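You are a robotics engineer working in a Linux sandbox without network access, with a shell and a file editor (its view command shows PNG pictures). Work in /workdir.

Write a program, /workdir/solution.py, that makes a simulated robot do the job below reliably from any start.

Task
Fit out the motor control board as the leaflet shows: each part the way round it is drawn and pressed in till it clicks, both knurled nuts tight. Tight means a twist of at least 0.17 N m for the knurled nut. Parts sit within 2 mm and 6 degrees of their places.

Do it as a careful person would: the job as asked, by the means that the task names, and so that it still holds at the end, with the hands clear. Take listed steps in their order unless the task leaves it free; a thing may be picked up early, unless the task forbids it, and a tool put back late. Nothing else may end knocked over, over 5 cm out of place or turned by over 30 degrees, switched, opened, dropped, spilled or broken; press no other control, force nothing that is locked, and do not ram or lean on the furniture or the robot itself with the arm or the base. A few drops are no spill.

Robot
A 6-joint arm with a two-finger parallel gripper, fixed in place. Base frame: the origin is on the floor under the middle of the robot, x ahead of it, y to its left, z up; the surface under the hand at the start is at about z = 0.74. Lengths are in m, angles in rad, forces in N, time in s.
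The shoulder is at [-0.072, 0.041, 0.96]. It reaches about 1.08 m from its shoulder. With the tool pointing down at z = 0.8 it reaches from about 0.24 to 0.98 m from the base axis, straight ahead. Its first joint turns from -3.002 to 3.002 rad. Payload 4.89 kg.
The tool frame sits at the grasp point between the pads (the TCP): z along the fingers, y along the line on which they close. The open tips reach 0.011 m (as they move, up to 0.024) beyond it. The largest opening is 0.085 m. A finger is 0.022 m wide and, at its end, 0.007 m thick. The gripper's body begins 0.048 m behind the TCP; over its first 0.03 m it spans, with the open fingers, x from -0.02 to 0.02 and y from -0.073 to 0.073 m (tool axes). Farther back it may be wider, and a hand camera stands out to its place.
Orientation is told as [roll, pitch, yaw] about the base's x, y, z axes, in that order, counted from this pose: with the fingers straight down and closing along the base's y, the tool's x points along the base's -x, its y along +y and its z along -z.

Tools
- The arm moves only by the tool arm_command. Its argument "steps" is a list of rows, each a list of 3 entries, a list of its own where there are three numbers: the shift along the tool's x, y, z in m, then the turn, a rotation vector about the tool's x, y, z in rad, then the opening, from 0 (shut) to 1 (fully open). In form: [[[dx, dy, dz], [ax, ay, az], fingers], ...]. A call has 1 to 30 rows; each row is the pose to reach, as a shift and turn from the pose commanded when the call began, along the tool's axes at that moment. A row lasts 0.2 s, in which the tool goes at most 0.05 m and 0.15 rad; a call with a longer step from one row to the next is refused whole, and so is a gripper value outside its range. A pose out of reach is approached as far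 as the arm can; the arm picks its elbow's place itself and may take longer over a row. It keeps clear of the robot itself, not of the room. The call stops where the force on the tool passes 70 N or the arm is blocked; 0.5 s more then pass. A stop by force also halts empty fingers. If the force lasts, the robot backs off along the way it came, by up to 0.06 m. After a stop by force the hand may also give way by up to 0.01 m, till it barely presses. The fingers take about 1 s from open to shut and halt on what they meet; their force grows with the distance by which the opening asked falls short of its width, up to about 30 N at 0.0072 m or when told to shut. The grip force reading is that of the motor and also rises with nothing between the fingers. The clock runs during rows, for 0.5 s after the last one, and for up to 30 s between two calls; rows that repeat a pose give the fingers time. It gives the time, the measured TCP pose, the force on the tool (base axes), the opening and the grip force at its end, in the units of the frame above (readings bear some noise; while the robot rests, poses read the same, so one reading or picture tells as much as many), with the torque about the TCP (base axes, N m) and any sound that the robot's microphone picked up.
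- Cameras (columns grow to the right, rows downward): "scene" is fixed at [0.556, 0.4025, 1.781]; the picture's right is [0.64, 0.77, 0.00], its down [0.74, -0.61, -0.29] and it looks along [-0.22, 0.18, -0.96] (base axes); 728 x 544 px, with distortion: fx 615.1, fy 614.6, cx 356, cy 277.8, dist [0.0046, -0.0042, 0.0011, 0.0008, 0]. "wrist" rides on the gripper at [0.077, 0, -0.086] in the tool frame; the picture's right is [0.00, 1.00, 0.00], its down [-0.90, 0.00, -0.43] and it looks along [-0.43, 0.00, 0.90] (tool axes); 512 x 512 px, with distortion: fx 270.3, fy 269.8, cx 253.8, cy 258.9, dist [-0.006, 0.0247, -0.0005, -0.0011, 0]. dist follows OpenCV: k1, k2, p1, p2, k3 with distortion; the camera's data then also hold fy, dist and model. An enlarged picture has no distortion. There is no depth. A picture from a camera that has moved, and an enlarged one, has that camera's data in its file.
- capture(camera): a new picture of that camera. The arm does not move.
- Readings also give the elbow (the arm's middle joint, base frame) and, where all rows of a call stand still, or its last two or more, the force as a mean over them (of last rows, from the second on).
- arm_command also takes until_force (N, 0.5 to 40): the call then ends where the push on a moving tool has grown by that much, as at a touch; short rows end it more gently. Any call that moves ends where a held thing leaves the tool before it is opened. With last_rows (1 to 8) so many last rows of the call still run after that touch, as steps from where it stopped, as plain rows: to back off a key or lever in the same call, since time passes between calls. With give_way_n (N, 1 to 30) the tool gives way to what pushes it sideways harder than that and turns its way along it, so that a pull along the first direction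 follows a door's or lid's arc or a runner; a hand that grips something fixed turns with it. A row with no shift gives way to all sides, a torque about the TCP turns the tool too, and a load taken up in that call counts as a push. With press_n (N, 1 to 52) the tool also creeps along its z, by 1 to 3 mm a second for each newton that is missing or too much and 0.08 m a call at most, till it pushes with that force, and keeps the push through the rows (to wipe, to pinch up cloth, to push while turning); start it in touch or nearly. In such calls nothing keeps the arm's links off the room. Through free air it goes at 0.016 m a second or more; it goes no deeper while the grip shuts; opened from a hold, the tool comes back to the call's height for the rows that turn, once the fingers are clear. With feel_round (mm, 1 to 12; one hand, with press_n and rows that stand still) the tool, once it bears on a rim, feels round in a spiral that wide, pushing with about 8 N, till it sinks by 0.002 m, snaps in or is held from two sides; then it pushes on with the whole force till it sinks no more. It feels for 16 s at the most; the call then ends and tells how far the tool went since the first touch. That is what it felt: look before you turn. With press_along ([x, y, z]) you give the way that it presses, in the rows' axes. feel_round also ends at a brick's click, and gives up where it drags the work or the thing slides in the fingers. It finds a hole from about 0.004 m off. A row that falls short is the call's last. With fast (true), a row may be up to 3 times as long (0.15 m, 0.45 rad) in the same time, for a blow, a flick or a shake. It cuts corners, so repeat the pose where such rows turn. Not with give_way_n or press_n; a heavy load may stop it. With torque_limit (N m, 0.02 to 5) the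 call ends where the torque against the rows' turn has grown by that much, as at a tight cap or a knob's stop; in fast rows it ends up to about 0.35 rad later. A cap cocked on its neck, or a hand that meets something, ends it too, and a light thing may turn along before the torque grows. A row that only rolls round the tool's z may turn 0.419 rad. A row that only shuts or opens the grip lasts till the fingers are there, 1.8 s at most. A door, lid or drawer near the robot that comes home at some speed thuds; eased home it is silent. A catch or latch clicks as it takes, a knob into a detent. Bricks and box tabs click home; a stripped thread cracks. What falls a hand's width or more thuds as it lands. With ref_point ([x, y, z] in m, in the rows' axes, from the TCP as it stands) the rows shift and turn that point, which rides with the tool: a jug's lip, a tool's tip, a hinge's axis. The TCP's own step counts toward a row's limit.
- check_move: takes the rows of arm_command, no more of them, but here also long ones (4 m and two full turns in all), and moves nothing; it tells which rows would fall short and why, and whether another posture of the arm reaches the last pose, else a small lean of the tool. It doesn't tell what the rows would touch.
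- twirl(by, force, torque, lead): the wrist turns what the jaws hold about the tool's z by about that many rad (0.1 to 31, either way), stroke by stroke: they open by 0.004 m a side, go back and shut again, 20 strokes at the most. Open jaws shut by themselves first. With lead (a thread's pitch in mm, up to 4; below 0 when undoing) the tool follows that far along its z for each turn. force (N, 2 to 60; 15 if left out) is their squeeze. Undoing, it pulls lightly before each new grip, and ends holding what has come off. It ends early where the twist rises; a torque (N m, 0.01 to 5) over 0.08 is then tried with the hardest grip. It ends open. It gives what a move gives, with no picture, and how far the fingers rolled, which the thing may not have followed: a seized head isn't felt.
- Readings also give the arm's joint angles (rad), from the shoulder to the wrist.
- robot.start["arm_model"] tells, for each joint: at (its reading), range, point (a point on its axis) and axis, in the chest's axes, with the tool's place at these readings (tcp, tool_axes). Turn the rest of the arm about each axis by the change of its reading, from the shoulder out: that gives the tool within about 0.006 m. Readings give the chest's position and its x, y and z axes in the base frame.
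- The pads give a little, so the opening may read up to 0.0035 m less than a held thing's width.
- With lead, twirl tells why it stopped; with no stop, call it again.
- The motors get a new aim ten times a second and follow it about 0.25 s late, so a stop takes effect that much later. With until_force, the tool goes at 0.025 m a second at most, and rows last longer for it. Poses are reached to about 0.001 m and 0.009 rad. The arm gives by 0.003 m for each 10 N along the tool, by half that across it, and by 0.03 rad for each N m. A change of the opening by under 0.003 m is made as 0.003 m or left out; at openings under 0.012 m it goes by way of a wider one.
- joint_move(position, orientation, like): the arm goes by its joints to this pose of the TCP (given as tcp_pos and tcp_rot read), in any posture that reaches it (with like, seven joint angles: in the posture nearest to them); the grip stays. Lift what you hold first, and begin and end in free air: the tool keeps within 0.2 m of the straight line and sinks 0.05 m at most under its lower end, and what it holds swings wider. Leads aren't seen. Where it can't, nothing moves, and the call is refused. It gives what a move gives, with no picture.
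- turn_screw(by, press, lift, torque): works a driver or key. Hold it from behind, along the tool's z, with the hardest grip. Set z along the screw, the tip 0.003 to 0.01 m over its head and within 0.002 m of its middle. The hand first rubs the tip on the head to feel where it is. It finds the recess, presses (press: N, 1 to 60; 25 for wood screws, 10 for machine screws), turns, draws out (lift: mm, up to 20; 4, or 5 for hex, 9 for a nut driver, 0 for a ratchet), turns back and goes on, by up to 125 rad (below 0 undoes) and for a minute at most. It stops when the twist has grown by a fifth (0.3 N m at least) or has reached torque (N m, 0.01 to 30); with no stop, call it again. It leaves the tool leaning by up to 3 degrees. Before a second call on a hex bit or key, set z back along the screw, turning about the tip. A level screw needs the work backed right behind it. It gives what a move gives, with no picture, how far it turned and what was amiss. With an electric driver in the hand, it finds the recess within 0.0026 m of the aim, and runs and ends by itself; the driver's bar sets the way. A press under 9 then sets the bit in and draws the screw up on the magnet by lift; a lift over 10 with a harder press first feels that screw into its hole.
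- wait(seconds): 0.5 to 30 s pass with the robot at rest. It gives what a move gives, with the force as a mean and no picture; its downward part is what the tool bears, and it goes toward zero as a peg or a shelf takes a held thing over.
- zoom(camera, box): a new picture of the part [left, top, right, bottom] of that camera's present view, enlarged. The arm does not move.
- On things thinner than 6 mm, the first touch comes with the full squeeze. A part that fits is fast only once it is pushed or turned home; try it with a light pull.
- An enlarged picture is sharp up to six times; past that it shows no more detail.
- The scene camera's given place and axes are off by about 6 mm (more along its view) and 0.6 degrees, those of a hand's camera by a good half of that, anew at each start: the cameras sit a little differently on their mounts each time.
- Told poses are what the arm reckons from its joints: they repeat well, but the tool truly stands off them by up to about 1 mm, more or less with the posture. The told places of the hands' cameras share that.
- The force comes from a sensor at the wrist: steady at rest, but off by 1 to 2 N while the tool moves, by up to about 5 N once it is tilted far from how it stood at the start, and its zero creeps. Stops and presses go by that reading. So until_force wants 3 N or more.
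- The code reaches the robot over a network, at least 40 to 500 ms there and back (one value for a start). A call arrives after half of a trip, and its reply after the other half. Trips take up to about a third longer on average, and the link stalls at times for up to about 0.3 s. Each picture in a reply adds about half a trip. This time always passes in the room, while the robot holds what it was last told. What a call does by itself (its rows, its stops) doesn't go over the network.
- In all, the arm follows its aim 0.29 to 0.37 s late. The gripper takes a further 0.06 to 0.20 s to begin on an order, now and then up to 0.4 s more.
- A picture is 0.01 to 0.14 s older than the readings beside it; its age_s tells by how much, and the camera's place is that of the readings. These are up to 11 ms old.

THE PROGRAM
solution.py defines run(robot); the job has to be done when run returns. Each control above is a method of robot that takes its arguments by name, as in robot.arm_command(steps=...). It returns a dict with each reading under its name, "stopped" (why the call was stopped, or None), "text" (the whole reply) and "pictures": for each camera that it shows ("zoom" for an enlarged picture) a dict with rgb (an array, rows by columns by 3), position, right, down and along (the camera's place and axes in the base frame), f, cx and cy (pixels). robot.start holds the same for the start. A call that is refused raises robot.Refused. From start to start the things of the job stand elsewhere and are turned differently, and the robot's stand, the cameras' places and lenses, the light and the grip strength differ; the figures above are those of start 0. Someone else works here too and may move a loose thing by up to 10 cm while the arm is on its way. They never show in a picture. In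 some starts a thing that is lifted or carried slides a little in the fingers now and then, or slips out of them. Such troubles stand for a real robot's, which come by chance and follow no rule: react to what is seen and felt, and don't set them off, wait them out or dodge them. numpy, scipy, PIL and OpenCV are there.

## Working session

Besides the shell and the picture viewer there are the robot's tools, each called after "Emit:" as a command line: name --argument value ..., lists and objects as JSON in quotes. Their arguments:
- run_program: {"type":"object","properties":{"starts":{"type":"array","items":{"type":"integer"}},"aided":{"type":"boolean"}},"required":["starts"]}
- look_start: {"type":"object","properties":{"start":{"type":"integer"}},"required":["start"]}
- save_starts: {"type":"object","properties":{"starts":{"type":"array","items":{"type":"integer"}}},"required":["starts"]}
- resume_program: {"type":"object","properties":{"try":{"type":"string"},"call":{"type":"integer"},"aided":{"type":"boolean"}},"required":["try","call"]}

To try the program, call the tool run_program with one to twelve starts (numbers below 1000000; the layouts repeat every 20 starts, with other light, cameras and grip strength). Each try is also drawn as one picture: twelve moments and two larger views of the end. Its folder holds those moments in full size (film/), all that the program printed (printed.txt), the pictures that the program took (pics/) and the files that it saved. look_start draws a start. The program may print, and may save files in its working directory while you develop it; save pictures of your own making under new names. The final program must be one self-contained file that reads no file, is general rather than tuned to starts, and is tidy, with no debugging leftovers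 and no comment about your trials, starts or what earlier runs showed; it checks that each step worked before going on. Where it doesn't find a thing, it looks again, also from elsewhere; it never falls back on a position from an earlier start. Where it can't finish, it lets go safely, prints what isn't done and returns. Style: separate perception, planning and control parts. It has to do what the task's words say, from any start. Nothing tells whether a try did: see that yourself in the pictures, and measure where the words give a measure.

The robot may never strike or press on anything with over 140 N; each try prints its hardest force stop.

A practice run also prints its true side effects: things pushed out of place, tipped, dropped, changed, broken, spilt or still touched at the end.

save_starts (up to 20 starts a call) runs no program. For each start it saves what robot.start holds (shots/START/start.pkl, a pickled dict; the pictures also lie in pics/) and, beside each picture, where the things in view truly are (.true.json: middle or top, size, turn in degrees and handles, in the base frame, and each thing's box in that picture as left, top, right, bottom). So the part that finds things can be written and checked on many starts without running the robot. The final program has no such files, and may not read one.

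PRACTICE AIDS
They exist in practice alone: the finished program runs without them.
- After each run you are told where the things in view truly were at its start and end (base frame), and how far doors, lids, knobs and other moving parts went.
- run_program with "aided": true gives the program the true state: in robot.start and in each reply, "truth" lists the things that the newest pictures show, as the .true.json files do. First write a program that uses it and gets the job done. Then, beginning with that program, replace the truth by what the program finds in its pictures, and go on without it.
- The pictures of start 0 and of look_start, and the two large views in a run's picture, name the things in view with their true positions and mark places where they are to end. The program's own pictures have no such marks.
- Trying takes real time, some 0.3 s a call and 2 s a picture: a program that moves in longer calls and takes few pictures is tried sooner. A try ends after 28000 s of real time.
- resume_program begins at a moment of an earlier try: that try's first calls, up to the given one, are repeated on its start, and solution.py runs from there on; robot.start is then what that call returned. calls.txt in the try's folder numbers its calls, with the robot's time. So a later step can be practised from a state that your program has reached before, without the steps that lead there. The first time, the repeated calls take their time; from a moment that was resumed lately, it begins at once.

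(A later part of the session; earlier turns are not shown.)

Emit:
run_program --starts '[132,133,134,135,136,137,138,139,140,141]' --aided false

```text
start 132: the program ran to its end; ended at 2318 s after 1077 calls; force stops 0; side effects: none; picture: runs/039_start132/film.png
truly, at the start (base frame, m): control board chassis middle [0.675, 0.37, 0.771], turned -43.0 degrees; fan bridge middle [0.943, 0.139, 0.756], turned -47.0 degrees; motor driver middle [0.401, 0.459, 0.751], turned -17.0 degrees; terminal block middle [0.451, 0.612, 0.762], turned -45.0 degrees; motor driver middle [0.33, 0.572, 0.75], turned -142.0 degrees; terminal block middle [0.496, 0.529, 0.754], turned 71.0 degrees; motor driver middle [0.455, 0.416, 0.748], turned 134.0 degrees; terminal block middle [0.564, 0.578, 0.754], turned 15.0 degrees; motor driver middle [0.472, 0.395, 0.751], turned -156.0 degrees; terminal block middle [0.58, 0.306, 0.746], turned 155.0 degrees; flat fuse middle [0.807, 0.385, 0.742], turned 74.0 degrees; flat fuse middle [0.546, 0.342, 0.742], turned -91.0 degrees; flat fuse middle [0.957, 0.194, 0.75], turned -110.0 degrees; relay middle [0.674, 0.203, 0.753], turned 79.0 degrees; processor card middle [0.467, 0.659, 0.756], turned -69.0 degrees; radio card middle [0.594, 0.559, 0.768], turned -45.0 degrees
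truly, at the end (base frame, m): control board chassis middle [0.675, 0.37, 0.771], turned -43.0 degrees; fan bridge middle [0.664, 0.388, 0.794], turned 137.0 degrees; motor driver middle [0.653, 0.399, 0.767], turned -43.0 degrees; motor driver middle [0.7, 0.355, 0.767], turned -43.0 degrees; motor driver middle [0.629, 0.421, 0.767], turned -43.0 degrees; terminal block middle [0.726, 0.383, 0.769], turned -43.0 degrees; motor driver middle [0.676, 0.377, 0.767], turned -43.0 degrees; terminal block middle [0.702, 0.405, 0.769], turned -43.0 degrees; flat fuse middle [0.764, 0.35, 0.766], turned -43.0 degrees; flat fuse middle [0.745, 0.331, 0.766], turned -43.0 degrees; flat fuse middle [0.727, 0.311, 0.766], turned 137.0 degrees; relay middle [0.7, 0.291, 0.771], turned -43.0 degrees; processor card middle [0.608, 0.381, 0.767], turned -43.0 degrees; radio card middle [0.654, 0.336, 0.775], turned -43.0 degrees; knurled nut middle [0.613, 0.436, 0.797], turned -109.0 degrees; knurled nut middle [0.716, 0.34, 0.797], turned 152.0 degrees
All parts are home and both nuts are tight.

start 133: the program ran to its end; ended at 2690 s after 1153 calls; force stops 0; side effects: none; picture: runs/039_start133/film.png
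truly, at the start (base frame, m): control board chassis middle [0.709, 0.264, 0.771], turned -45.0 degrees; fan bridge middle [0.996, 0.041, 0.756], turned 37.0 degrees; motor driver middle [0.359, 0.437, 0.751], turned 174.0 degrees; terminal block middle [0.456, 0.202, 0.746], turned 14.0 degrees; motor driver middle [0.391, 0.486, 0.75], turned 14.0 degrees; terminal block middle [0.526, 0.467, 0.762], turned -45.0 degrees; motor driver middle [0.643, 0.399, 0.756], turned -67.0 degrees; terminal block middle [0.595, 0.431, 0.754], turned 126.0 degrees; motor driver middle [0.556, 0.223, 0.751], turned -163.0 degrees; terminal block middle [0.656, 0.114, 0.746], turned -94.0 degrees; flat fuse middle [0.88, -0.001, 0.75], turned 139.0 degrees; flat fuse middle [0.575, 0.245, 0.742], turned 96.0 degrees; flat fuse middle [0.804, -0.048, 0.742], turned -153.0 degrees; relay middle [0.713, 0.049, 0.753], turned 68.0 degrees; processor card middle [0.521, 0.541, 0.756], turned 92.0 degrees; radio card middle [0.629, 0.453, 0.768], turned -45.0 degrees
truly, at the end (base frame, m): control board chassis middle [0.709, 0.264, 0.771], turned -45.0 degrees; fan bridge middle [0.699, 0.283, 0.794], turned 135.0 degrees; motor driver middle [0.711, 0.271, 0.767], turned -45.0 degrees; terminal block middle [0.715, 0.32, 0.769], turned -45.0 degrees; motor driver middle [0.733, 0.248, 0.767], turned -45.0 degrees; terminal block middle [0.692, 0.343, 0.769], turned -45.0 degrees; motor driver middle [0.665, 0.316, 0.767], turned -45.0 degrees; terminal block middle [0.76, 0.275, 0.769], turned -45.0 degrees; motor driver middle [0.688, 0.293, 0.767], turned -45.0 degrees; terminal block middle [0.737, 0.298, 0.769], turned -45.0 degrees; flat fuse middle [0.797, 0.241, 0.766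], turned -45.0 degrees; flat fuse middle [0.778, 0.222, 0.766], turned -45.0 degrees; flat fuse middle [0.759, 0.203, 0.766], turned 135.0 degrees; relay middle [0.732, 0.184, 0.771], turned -45.0 degrees; processor card middle [0.642, 0.277, 0.768], turned -45.0 degrees; radio card middle [0.688, 0.23, 0.775], turned -45.0 degrees
Trouble with the motor driver: the part does not lie as it did.
Trouble with the motor driver: the part does not sit in the jaws as it should.
Trouble with the blue fuse: the part has shifted.
Trouble with the knurled nut: the part does not sit in the jaws as it should.
All parts are home and both nuts are tight.

start 134: the program ran to its end; ended at 2633 s after 1157 calls; force stops 0; side effects: none; picture: runs/039_start134/film.png
truly, at the start (base frame, m): control board chassis middle [0.315, 0.688, 0.771], turned 0.0 degrees; fan bridge middle [0.7, 0.706, 0.752], turned -85.0 degrees; motor driver middle [-0.068, 0.61, 0.751], turned -92.0 degrees; terminal block middle [0.196, 0.533, 0.746], turned -136.0 degrees; motor driver middle [0.01, 0.523, 0.751], turned -9.0 degrees; terminal block middle [0.066, 0.716, 0.754], turned 88.0 degrees; motor driver middle [-0.034, 0.72, 0.756], turned 155.0 degrees; terminal block middle [0.098, 0.702, 0.762], turned 90.0 degrees; motor driver middle [0.084, 0.557, 0.751], turned 116.0 degrees; terminal block middle [0.16, 0.749, 0.754], turned -174.0 degrees; flat fuse middle [0.579, 0.877, 0.742], turned -178.0 degrees; flat fuse middle [0.466, 0.536, 0.742], turned -17.0 degrees; flat fuse middle [0.641, 0.801, 0.75], turned -102.0 degrees; relay middle [0.309, 0.559, 0.753], turned 168.0 degrees; processor card middle [0.025, 0.766, 0.761], turned 0.0 degrees; radio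 card middle [0.125, 0.765, 0.768], turned 0.0 degrees
truly, at the end (base frame, m): control board chassis middle [0.315, 0.687, 0.771], turned 0.0 degrees; fan bridge middle [0.294, 0.693, 0.794], turned 180.0 degrees; motor driver middle [0.343, 0.693, 0.767], turned 0.0 degrees; terminal block middle [0.279, 0.731, 0.769], turned 0.0 degrees; motor driver middle [0.279, 0.693, 0.767], turned 0.0 degrees; terminal block middle [0.311, 0.731, 0.769], turned 0.0 degrees; motor driver middle [0.247, 0.693, 0.767], turned 0.0 degrees; motor driver middle [0.311, 0.693, 0.767], turned 0.0 degrees; terminal block middle [0.343, 0.731, 0.769], turned 0.0 degrees; flat fuse middle [0.393, 0.734, 0.766], turned 0.0 degrees; flat fuse middle [0.393, 0.707, 0.766], turned -180.0 degrees; flat fuse middle [0.393, 0.68, 0.766], turned -180.0 degrees; relay middle [0.387, 0.646, 0.771], turned 0.0 degrees; processor card middle [0.258, 0.649, 0.767], turned 0.0 degrees; radio card middle [0.323, 0.649, 0.774], turned 0.0 degrees; knurled nut middle [0.225, 0.693, 0.797], turned 152.0 degrees
All parts are home and both nuts are tight.

start 135: the program ran to its end; ended at 3110 s after 1455 calls; force stops 0; side effects: none; picture: runs/039_start135/film.png
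truly, at the start (base frame, m): control board chassis middle [0.679, 0.319, 0.771], turned 48.0 degrees; fan bridge middle [0.846, -0.025, 0.753], turned -178.0 degrees; motor driver middle [0.361, 0.456, 0.751], turned -78.0 degrees; terminal block middle [0.479, 0.277, 0.746], turned 99.0 degrees; motor driver middle [0.402, 0.485, 0.751], turned -21.0 degrees; terminal block middle [0.583, 0.537, 0.754], turned 127.0 degrees; motor driver middle [0.477, 0.447, 0.756], turned -165.0 degrees; terminal block middle [0.525, 0.518, 0.754], turned 152.0 degrees; motor driver middle [0.434, 0.428, 0.751], turned 149.0 degrees; terminal block middle [0.641, 0.464, 0.754], turned 23.0 degrees; flat fuse middle [1.056, 0.332, 0.742], turned -51.0 degrees; flat fuse middle [0.825, 0.214, 0.75], turned 88.0 degrees; flat fuse middle [0.764, 0.058, 0.746], turned 178.0 degrees; relay middle [0.693, 0.136, 0.755], turned -158.0 degrees; processor card middle [0.47, 0.536, 0.756], turned -142.0 degrees; radio card middle [0.629, 0.523, 0.768], turned -45.0 degrees
truly, at the end (base frame, m): control board chassis middle [0.679, 0.319, 0.771], turned 49.0 degrees; fan bridge middle [0.661, 0.307, 0.794], turned -131.0 degrees; motor driver middle [0.671, 0.319, 0.767], turned 49.0 degrees; terminal block middle [0.601, 0.297, 0.769], turned 48.0 degrees; motor driver middle [0.65, 0.296, 0.767], turned 49.0 degrees; terminal block middle [0.664, 0.369, 0.769], turned 49.0 degrees; motor driver middle [0.629, 0.272, 0.767], turned 49.0 degrees; terminal block middle [0.643, 0.345, 0.769], turned 49.0 degrees; motor driver middle [0.693, 0.343, 0.767], turned 48.0 degrees; terminal block middle [0.622, 0.321, 0.769], turned 48.0 degrees; flat fuse middle [0.696, 0.407, 0.766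], turned 49.0 degrees; flat fuse middle [0.716, 0.39, 0.766], turned 49.0 degrees; flat fuse middle [0.736, 0.372, 0.766], turned -131.0 degrees; relay middle [0.757, 0.345, 0.771], turned 49.0 degrees; processor card middle [0.67, 0.251, 0.767], turned 48.0 degrees; radio card middle [0.713, 0.299, 0.775], turned 48.0 degrees
Trouble with the motor driver: the part slipped from the fingers.
Trouble with the motor driver: the part slipped from the fingers.
Trouble with the terminal block: the part slipped from the fingers.
Trouble with the fan bridge: the arm fell short.
All parts are home and both nuts are tight.

start 136: the program ran to its end; ended at 2261 s after 1049 calls; force stops 0; side effects: none; picture: runs/039_start136/film.png
truly, at the start (base frame, m): control board chassis middle [0.315, 0.738, 0.771], turned 0.0 degrees; fan bridge middle [0.56, 0.814, 0.763], turned 0.0 degrees; motor driver middle [-0.073, 0.704, 0.748], turned -151.0 degrees; terminal block middle [0.171, 0.78, 0.754], turned 177.0 degrees; motor driver middle [0.035, 0.608, 0.748], turned 162.0 degrees; terminal block middle [0.054, 0.774, 0.754], turned -121.0 degrees; motor driver middle [0.104, 0.577, 0.751], turned -81.0 degrees; terminal block middle [0.121, 0.696, 0.754], turned 176.0 degrees; motor driver middle [0.099, 0.62, 0.75], turned 10.0 degrees; terminal block middle [0.357, 0.626, 0.746], turned -95.0 degrees; flat fuse middle [0.558, 0.605, 0.742], turned 33.0 degrees; flat fuse middle [0.426, 0.699, 0.75], turned -92.0 degrees; flat fuse middle [0.614, 0.864, 0.746], turned -171.0 degrees; relay middle [0.46, 0.627, 0.758], turned -97.0 degrees; processor card middle [0.025, 0.816, 0.761], turned 0.0 degrees; radio card middle [0.125, 0.815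, 0.768], turned 0.0 degrees
truly, at the end (base frame, m): control board chassis middle [0.315, 0.737, 0.771], turned 0.0 degrees; fan bridge middle [0.295, 0.743, 0.794], turned 0.0 degrees; motor driver middle [0.279, 0.743, 0.767], turned 0.0 degrees; terminal block middle [0.343, 0.781, 0.769], turned 0.0 degrees; motor driver middle [0.247, 0.743, 0.767], turned 0.0 degrees; terminal block middle [0.311, 0.781, 0.769], turned 0.0 degrees; motor driver middle [0.343, 0.743, 0.767], turned 0.0 degrees; terminal block middle [0.279, 0.781, 0.769], turned 0.0 degrees; motor driver middle [0.311, 0.743, 0.767], turned 0.0 degrees; terminal block middle [0.247, 0.781, 0.769], turned 0.0 degrees; flat fuse middle [0.393, 0.783, 0.766], turned 180.0 degrees; flat fuse middle [0.393, 0.756, 0.766], turned 0.0 degrees; flat fuse middle [0.394, 0.729, 0.766], turned 180.0 degrees; relay middle [0.387, 0.696, 0.771], turned 0.0 degrees; processor card middle [0.259, 0.699, 0.767], turned 0.0 degrees; radio card middle [0.323, 0.698, 0.774], turned 0.0 degrees
Trouble with the motor driver: the part does not sit in the jaws as it should.
Trouble with the motor driver: the part does not sit in the jaws as it should.
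All parts are home and both nuts are tight.

start 137: the program ran to its end; ended at 2908 s after 1177 calls; force stops 0; side effects: none; picture: runs/039_start137/film.png
truly, at the start (base frame, m): control board chassis middle [0.709, 0.334, 0.771], turned -45.0 degrees; fan bridge middle [0.936, 0.21, 0.763], turned -46.0 degrees; motor driver middle [0.417, 0.439, 0.751], turned 96.0 degrees; terminal block middle [0.494, 0.302, 0.746], turned 87.0 degrees; motor driver middle [0.362, 0.474, 0.751], turned -35.0 degrees; terminal block middle [0.547, 0.504, 0.754], turned -52.0 degrees; motor driver middle [0.539, 0.307, 0.751], turned -78.0 degrees; terminal block middle [0.571, 0.53, 0.754], turned -93.0 degrees; motor driver middle [0.616, 0.482, 0.756], turned 159.0 degrees; terminal block middle [0.44, 0.401, 0.746], turned 115.0 degrees; flat fuse middle [1.016, 0.279, 0.742], turned -81.0 degrees; flat fuse middle [0.594, 0.101, 0.742], turned 120.0 degrees; flat fuse middle [0.874, 0.03, 0.75], turned 21.0 degrees; relay middle [0.687, 0.212, 0.753], turned -38.0 degrees; processor card middle [0.587, 0.445, 0.756], turned 74.0 degrees; radio card middle [0.629, 0.523, 0.768], turned -45.0 degrees
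truly, at the end (base frame, m): control board chassis middle [0.709, 0.334, 0.771], turned -45.0 degrees; fan bridge middle [0.699, 0.352, 0.794], turned 135.0 degrees; motor driver middle [0.711, 0.341, 0.767], turned -45.0 degrees; terminal block middle [0.692, 0.414, 0.769], turned -45.0 degrees; motor driver middle [0.688, 0.364, 0.767], turned -45.0 degrees; terminal block middle [0.737, 0.368, 0.769], turned -44.0 degrees; motor driver middle [0.733, 0.319, 0.767], turned -45.0 degrees; terminal block middle [0.76, 0.346, 0.769], turned -45.0 degrees; motor driver middle [0.665, 0.387, 0.767], turned -45.0 degrees; terminal block middle [0.715, 0.391, 0.769], turned -45.0 degrees; flat fuse middle [0.797, 0.312, 0.766], turned -45.0 degrees; flat fuse middle [0.778, 0.292, 0.766], turned -45.0 degrees; flat fuse middle [0.759, 0.273, 0.766], turned 135.0 degrees; relay middle [0.731, 0.254, 0.771], turned -45.0 degrees; processor card middle [0.642, 0.347, 0.767], turned -45.0 degrees; radio card middle [0.687, 0.301, 0.775], turned -45.0 degrees
Trouble with the motor driver: the part slipped from the fingers.
Trouble with the motor driver: the part does not lie as it did.
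Trouble with the red fuse: the part slipped from the fingers.
Trouble with the red fuse: the part slipped from the fingers.
All parts are home and both nuts are tight.

start 138: the program ran to its end; ended at 2541 s after 1155 calls; force stops 0; side effects: none; picture: runs/039_start138/film.png
truly, at the start (base frame, m): control board chassis middle [0.638, 0.335, 0.771], turned -90.0 degrees; fan bridge middle [0.715, 0.028, 0.762], turned 75.0 degrees; motor driver middle [0.555, 0.598, 0.756], turned 11.0 degrees; terminal block middle [0.686, 0.686, 0.754], turned -55.0 degrees; motor driver middle [0.49, 0.687, 0.751], turned -161.0 degrees; terminal block middle [0.681, 0.546, 0.754], turned -149.0 degrees; motor driver middle [0.508, 0.409, 0.751], turned 127.0 degrees; terminal block middle [0.619, 0.589, 0.754], turned -17.0 degrees; motor driver middle [0.62, 0.513, 0.756], turned 56.0 degrees; terminal block middle [0.468, 0.589, 0.746], turned 85.0 degrees; flat fuse middle [0.593, 0.055, 0.75], turned 175.0 degrees; flat fuse middle [0.519, 0.32, 0.742], turned 22.0 degrees; flat fuse middle [0.814, 0.061, 0.742], turned 122.0 degrees; relay middle [0.524, 0.195, 0.758], turned 180.0 degrees; processor card middle [0.622, 0.666, 0.756], turned 107.0 degrees; radio card middle [0.715, 0.525, 0.768], turned -90.0 degrees
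truly, at the end (base frame, m): control board chassis middle [0.638, 0.335, 0.771], turned -90.0 degrees; fan bridge middle [0.643, 0.355, 0.794], turned -90.0 degrees; motor driver middle [0.644, 0.403, 0.767], turned -90.0 degrees; terminal block middle [0.682, 0.371, 0.769], turned -90.0 degrees; motor driver middle [0.644, 0.339, 0.767], turned -90.0 degrees; terminal block middle [0.682, 0.307, 0.769], turned -90.0 degrees; motor driver middle [0.644, 0.307, 0.767], turned -90.0 degrees; terminal block middle [0.682, 0.403, 0.769], turned -90.0 degrees; motor driver middle [0.644, 0.371, 0.767], turned -90.0 degrees; terminal block middle [0.682, 0.339, 0.769], turned -90.0 degrees; flat fuse middle [0.684, 0.257, 0.766], turned -90.0 degrees; flat fuse middle [0.657, 0.257, 0.766], turned -90.0 degrees; flat fuse middle [0.63, 0.257, 0.766], turned 90.0 degrees; relay middle [0.596, 0.263, 0.771], turned -90.0 degrees; processor card middle [0.6, 0.392, 0.768], turned -90.0 degrees; radio card middle [0.599, 0.327, 0.776], turned -90.0 degrees
Trouble with the motor driver: the part slipped from the fingers.
Trouble with the terminal block: the part does not lie as it did.
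Trouble with the yellow fuse: the part slipped from the fingers.
Trouble with the yellow fuse: the part slipped from the fingers.
All parts are home and both nuts are tight.

start 139: the program ran to its end; ended at 2317 s after 1068 calls; force stops 0; side effects: none; picture: runs/039_start139/film.png
truly, at the start (base frame, m): control board chassis middle [0.315, 0.588, 0.771], turned 0.0 degrees; fan bridge middle [0.593, 0.471, 0.752], turned -2.0 degrees; motor driver middle [-0.011, 0.459, 0.748], turned -31.0 degrees; terminal block middle [0.126, 0.463, 0.75], turned -139.0 degrees; motor driver middle [0.012, 0.514, 0.756], turned -21.0 degrees; terminal block middle [0.092, 0.573, 0.754], turned -96.0 degrees; motor driver middle [0.247, 0.482, 0.751], turned 113.0 degrees; terminal block middle [0.081, 0.617, 0.754], turned 129.0 degrees; motor driver middle [0.156, 0.658, 0.756], turned -82.0 degrees; terminal block middle [0.069, 0.502, 0.754], turned -18.0 degrees; flat fuse middle [0.42, 0.702, 0.742], turned 171.0 degrees; flat fuse middle [0.342, 0.491, 0.742], turned -65.0 degrees; flat fuse middle [0.688, 0.65, 0.746], turned 111.0 degrees; relay middle [0.457, 0.538, 0.761], turned 101.0 degrees; processor card middle [0.025, 0.665, 0.761], turned 0.0 degrees; radio card middle [0.125, 0.664, 0.768], turned 0.0 degrees
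truly, at the end (base frame, m): control board chassis middle [0.315, 0.588, 0.771], turned 0.0 degrees; fan bridge middle [0.294, 0.594, 0.794], turned 180.0 degrees; motor driver middle [0.279, 0.594, 0.767], turned 0.0 degrees; terminal block middle [0.247, 0.632, 0.769], turned 0.0 degrees; motor driver middle [0.247, 0.594, 0.767], turned 0.0 degrees; terminal block middle [0.311, 0.632, 0.769], turned 0.0 degrees; motor driver middle [0.343, 0.594, 0.767], turned 0.0 degrees; terminal block middle [0.343, 0.632, 0.769], turned 0.0 degrees; motor driver middle [0.311, 0.594, 0.767], turned 0.0 degrees; terminal block middle [0.279, 0.632, 0.769], turned 0.0 degrees; flat fuse middle [0.394, 0.634, 0.766], turned -180.0 degrees; flat fuse middle [0.393, 0.607, 0.766], turned -180.0 degrees; flat fuse middle [0.393, 0.58, 0.766], turned -180.0 degrees; relay middle [0.388, 0.547, 0.771], turned 0.0 degrees; processor card middle [0.259, 0.55, 0.767], turned 0.0 degrees; radio card middle [0.324, 0.549, 0.775], turned 0.0 degrees
Trouble with the motor driver: the part does not sit in the jaws as it should.
Trouble with the blue fuse: the part has shifted.
Trouble with the red fuse: the jaws did not close on the part.
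All parts are home and both nuts are tight.

start 140: the program ran to its end; ended at 2252 s after 1075 calls; force stops 0; side effects: none; picture: runs/039_start140/film.png
truly, at the start (base frame, m): control board chassis middle [0.315, 0.688, 0.771], turned 0.0 degrees; fan bridge middle [0.622, 0.818, 0.755], turned 108.0 degrees; motor driver middle [-0.011, 0.608, 0.756], turned 118.0 degrees; terminal block middle [0.006, 0.682, 0.754], turned -71.0 degrees; motor driver middle [0.02, 0.601, 0.756], turned -65.0 degrees; terminal block middle [0.12, 0.651, 0.754], turned -159.0 degrees; motor driver middle [0.404, 0.581, 0.751], turned 111.0 degrees; terminal block middle [0.106, 0.725, 0.754], turned -121.0 degrees; motor driver middle [0.196, 0.571, 0.751], turned 107.0 degrees; terminal block middle [0.237, 0.523, 0.746], turned 107.0 degrees; flat fuse middle [0.68, 0.542, 0.742], turned 66.0 degrees; flat fuse middle [0.445, 0.591, 0.75], turned 129.0 degrees; flat fuse middle [0.533, 0.567, 0.742], turned -35.0 degrees; relay middle [0.334, 0.573, 0.753], turned -4.0 degrees; processor card middle [0.025, 0.766, 0.761], turned 0.0 degrees; radio card middle [0.125, 0.765, 0.768], turned 0.0 degrees
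truly, at the end (base frame, m): control board chassis middle [0.315, 0.688, 0.771], turned 0.0 degrees; fan bridge middle [0.296, 0.694, 0.794], turned 0.0 degrees; motor driver middle [0.279, 0.694, 0.767], turned 0.0 degrees; terminal block middle [0.343, 0.732, 0.769], turned 0.0 degrees; terminal block middle [0.279, 0.732, 0.769], turned 0.0 degrees; motor driver middle [0.311, 0.694, 0.767], turned 0.0 degrees; terminal block middle [0.311, 0.732, 0.769], turned 1.0 degrees; motor driver middle [0.343, 0.694, 0.767], turned 0.0 degrees; flat fuse middle [0.393, 0.734, 0.766], turned -180.0 degrees; flat fuse middle [0.393, 0.707, 0.766], turned 0.0 degrees; flat fuse middle [0.394, 0.68, 0.766], turned -180.0 degrees; relay middle [0.388, 0.647, 0.771], turned 0.0 degrees; processor card middle [0.259, 0.65, 0.767], turned 0.0 degrees; radio card middle [0.324, 0.649, 0.776], turned 0.0 degrees; knurled nut middle [0.225, 0.694, 0.797], turned 102.0 degrees; knurled nut middle [0.365, 0.694, 0.797], turned 138.0 degrees
Trouble with the motor driver: the part does not sit in the jaws as it should.
Trouble with the motor driver: the part does not sit in the jaws as it should.
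Trouble with the terminal block: the jaws did not close on the part.
All parts are home and both nuts are tight.

start 141: the program ran to its end; ended at 2517 s after 1060 calls; force stops 0; side effects: none; picture: runs/039_start141/film.png
truly, at the start (base frame, m): control board chassis middle [0.638, 0.335, 0.771], turned -90.0 degrees; fan bridge middle [0.577, 0.022, 0.756], turned -25.0 degrees; motor driver middle [0.503, 0.659, 0.751], turned -104.0 degrees; terminal block middle [0.547, 0.519, 0.754], turned -101.0 degrees; motor driver middle [0.579, 0.702, 0.754], turned -10.0 degrees; terminal block middle [0.69, 0.556, 0.754], turned -84.0 degrees; motor driver middle [0.61, 0.467, 0.756], turned -66.0 degrees; terminal block middle [0.65, 0.634, 0.754], turned 7.0 degrees; motor driver middle [0.547, 0.591, 0.756], turned -151.0 degrees; terminal block middle [0.44, 0.441, 0.746], turned 54.0 degrees; flat fuse middle [0.617, -0.108, 0.742], turned -97.0 degrees; flat fuse middle [0.529, 0.345, 0.742], turned -101.0 degrees; flat fuse middle [0.836, 0.072, 0.742], turned 127.0 degrees; relay middle [0.51, 0.192, 0.753], turned -29.0 degrees; processor card middle [0.716, 0.626, 0.761], turned -90.0 degrees; radio card middle [0.715, 0.525, 0.768], turned -90.0 degrees
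truly, at the end (base frame, m): control board chassis middle [0.638, 0.335, 0.771], turned -90.0 degrees; fan bridge middle [0.644, 0.355, 0.794], turned 90.0 degrees; motor driver middle [0.644, 0.307, 0.767], turned -90.0 degrees; terminal block middle [0.682, 0.371, 0.769], turned -90.0 degrees; motor driver middle [0.644, 0.403, 0.767], turned -90.0 degrees; terminal block middle [0.682, 0.403, 0.769], turned -90.0 degrees; motor driver middle [0.644, 0.339, 0.767], turned -90.0 degrees; terminal block middle [0.682, 0.307, 0.769], turned -90.0 degrees; motor driver middle [0.644, 0.371, 0.767], turned -90.0 degrees; terminal block middle [0.682, 0.339, 0.769], turned -91.0 degrees; flat fuse middle [0.684, 0.257, 0.766], turned 90.0 degrees; flat fuse middle [0.657, 0.257, 0.766], turned 90.0 degrees; flat fuse middle [0.63, 0.257, 0.766], turned 90.0 degrees; relay middle [0.597, 0.263, 0.771], turned -90.0 degrees; processor card middle [0.6, 0.392, 0.768], turned -90.0 degrees; radio card middle [0.599, 0.327, 0.775], turned -90.0 degrees
Trouble with the blue fuse: the part does not lie as it did.
All parts are home and both nuts are tight.
```

```bash
cd /workdir/dev; cat endv.py; cmp /workdir/solution.py /workdir/runs/039_start132/solution.py && echo same; python3 endv.py 039; python3 -c "
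from PIL import Image; print(Image.open('/tmp/a.png').size)"; ls /workdir/runs/039_start135/film; for d in /workdir/runs/039_start*; do echo $d $(grep -c slipped $d/printed.txt); done; sed -n 1,5p /workdir/runs/039_start135/calls.txt | cut -c1-200; grep -c twirl /workdir/runs/039_start*/calls.txt
```

```text
# contact sheet of the last review pictures of each try
import sys,glob,cv2,numpy as np,os
run=sys.argv[1]; rows=[]
for d in sorted(glob.glob(f'/workdir/runs/{run}_*')):
    if len(sys.argv)>2 and d.split('start')[1] not in sys.argv[2:]: continue
    f=sorted(glob.glob(d+'/pics/*_zoom.png'),key=lambda x:int(os.path.basename(x).split('_')[0]))
    ims=[cv2.putText(cv2.resize(cv2.imread(x),(330,330),interpolation=cv2.INTER_AREA),d.split('start')[1],(2,16),0,.6,(0,255,255),2) for x in (f[-5],f[-2])]
    rows.append(np.hstack(ims))
rows+=[rows[0]*0]*(-len(rows)%3)
cv2.imwrite('/tmp/a.png',np.vstack([np.hstack(rows[i:i+3]) for i in range(0,len(rows),3)]))
same
(1980, 1320)
00_0s.png
01_87s.png
02_152s.png
03_306s.png
04_477s.png
05_813s.png
06_1003s.png
07_1370s.png
08_1688s.png
09_2309s.png
10_2725s.png
11_3110s.png
/workdir/runs/039_start132 0
/workdir/runs/039_start133 0
/workdir/runs/039_start134 0
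/workdir/runs/039_start135 3
/workdir/runs/039_start136 0
/workdir/runs/039_start137 3
/workdir/runs/039_start138 3
/workdir/runs/039_start139 0
/workdir/runs/039_start140 0
/workdir/runs/039_start141 0
1 0.1 s capture
2 4.7 s arm_command
3 4.8 s zoom
4 7.8 s arm_command
5 7.9 s zoom
/workdir/runs/039_start132/calls.txt:6
/workdir/runs/039_start133/calls.txt:6
/workdir/runs/039_start134/calls.txt:6
/workdir/runs/039_start135/calls.txt:6
/workdir/runs/039_start136/calls.txt:6
/workdir/runs/039_start137/calls.txt:6
/workdir/runs/039_start138/calls.txt:6
/workdir/runs/039_start139/calls.txt:6
/workdir/runs/039_start140/calls.txt:6
/workdir/runs/039_start141/calls.txt:6
```

View /tmp/a.png

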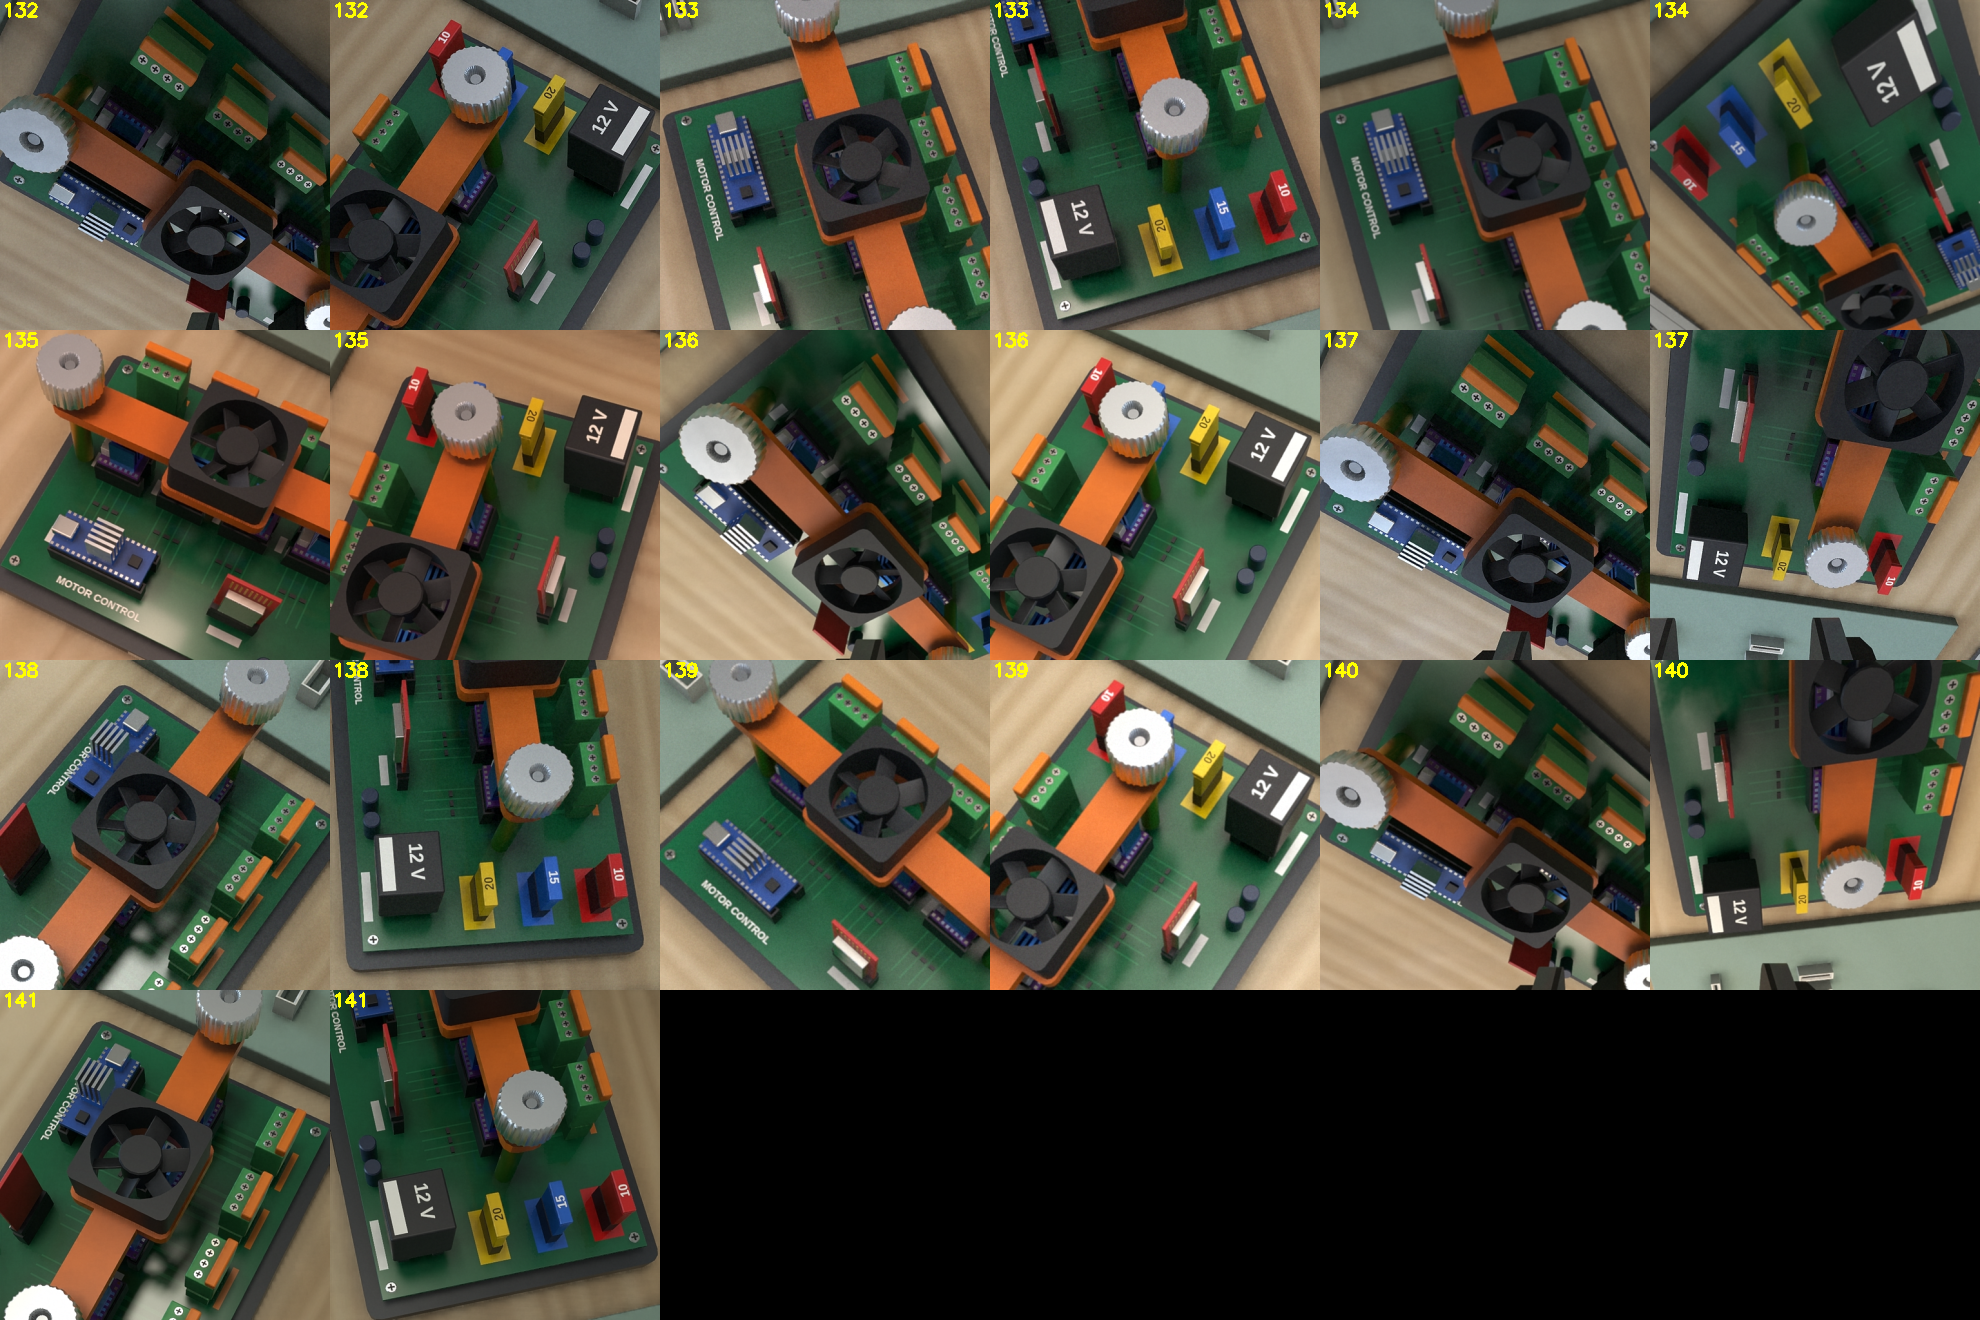

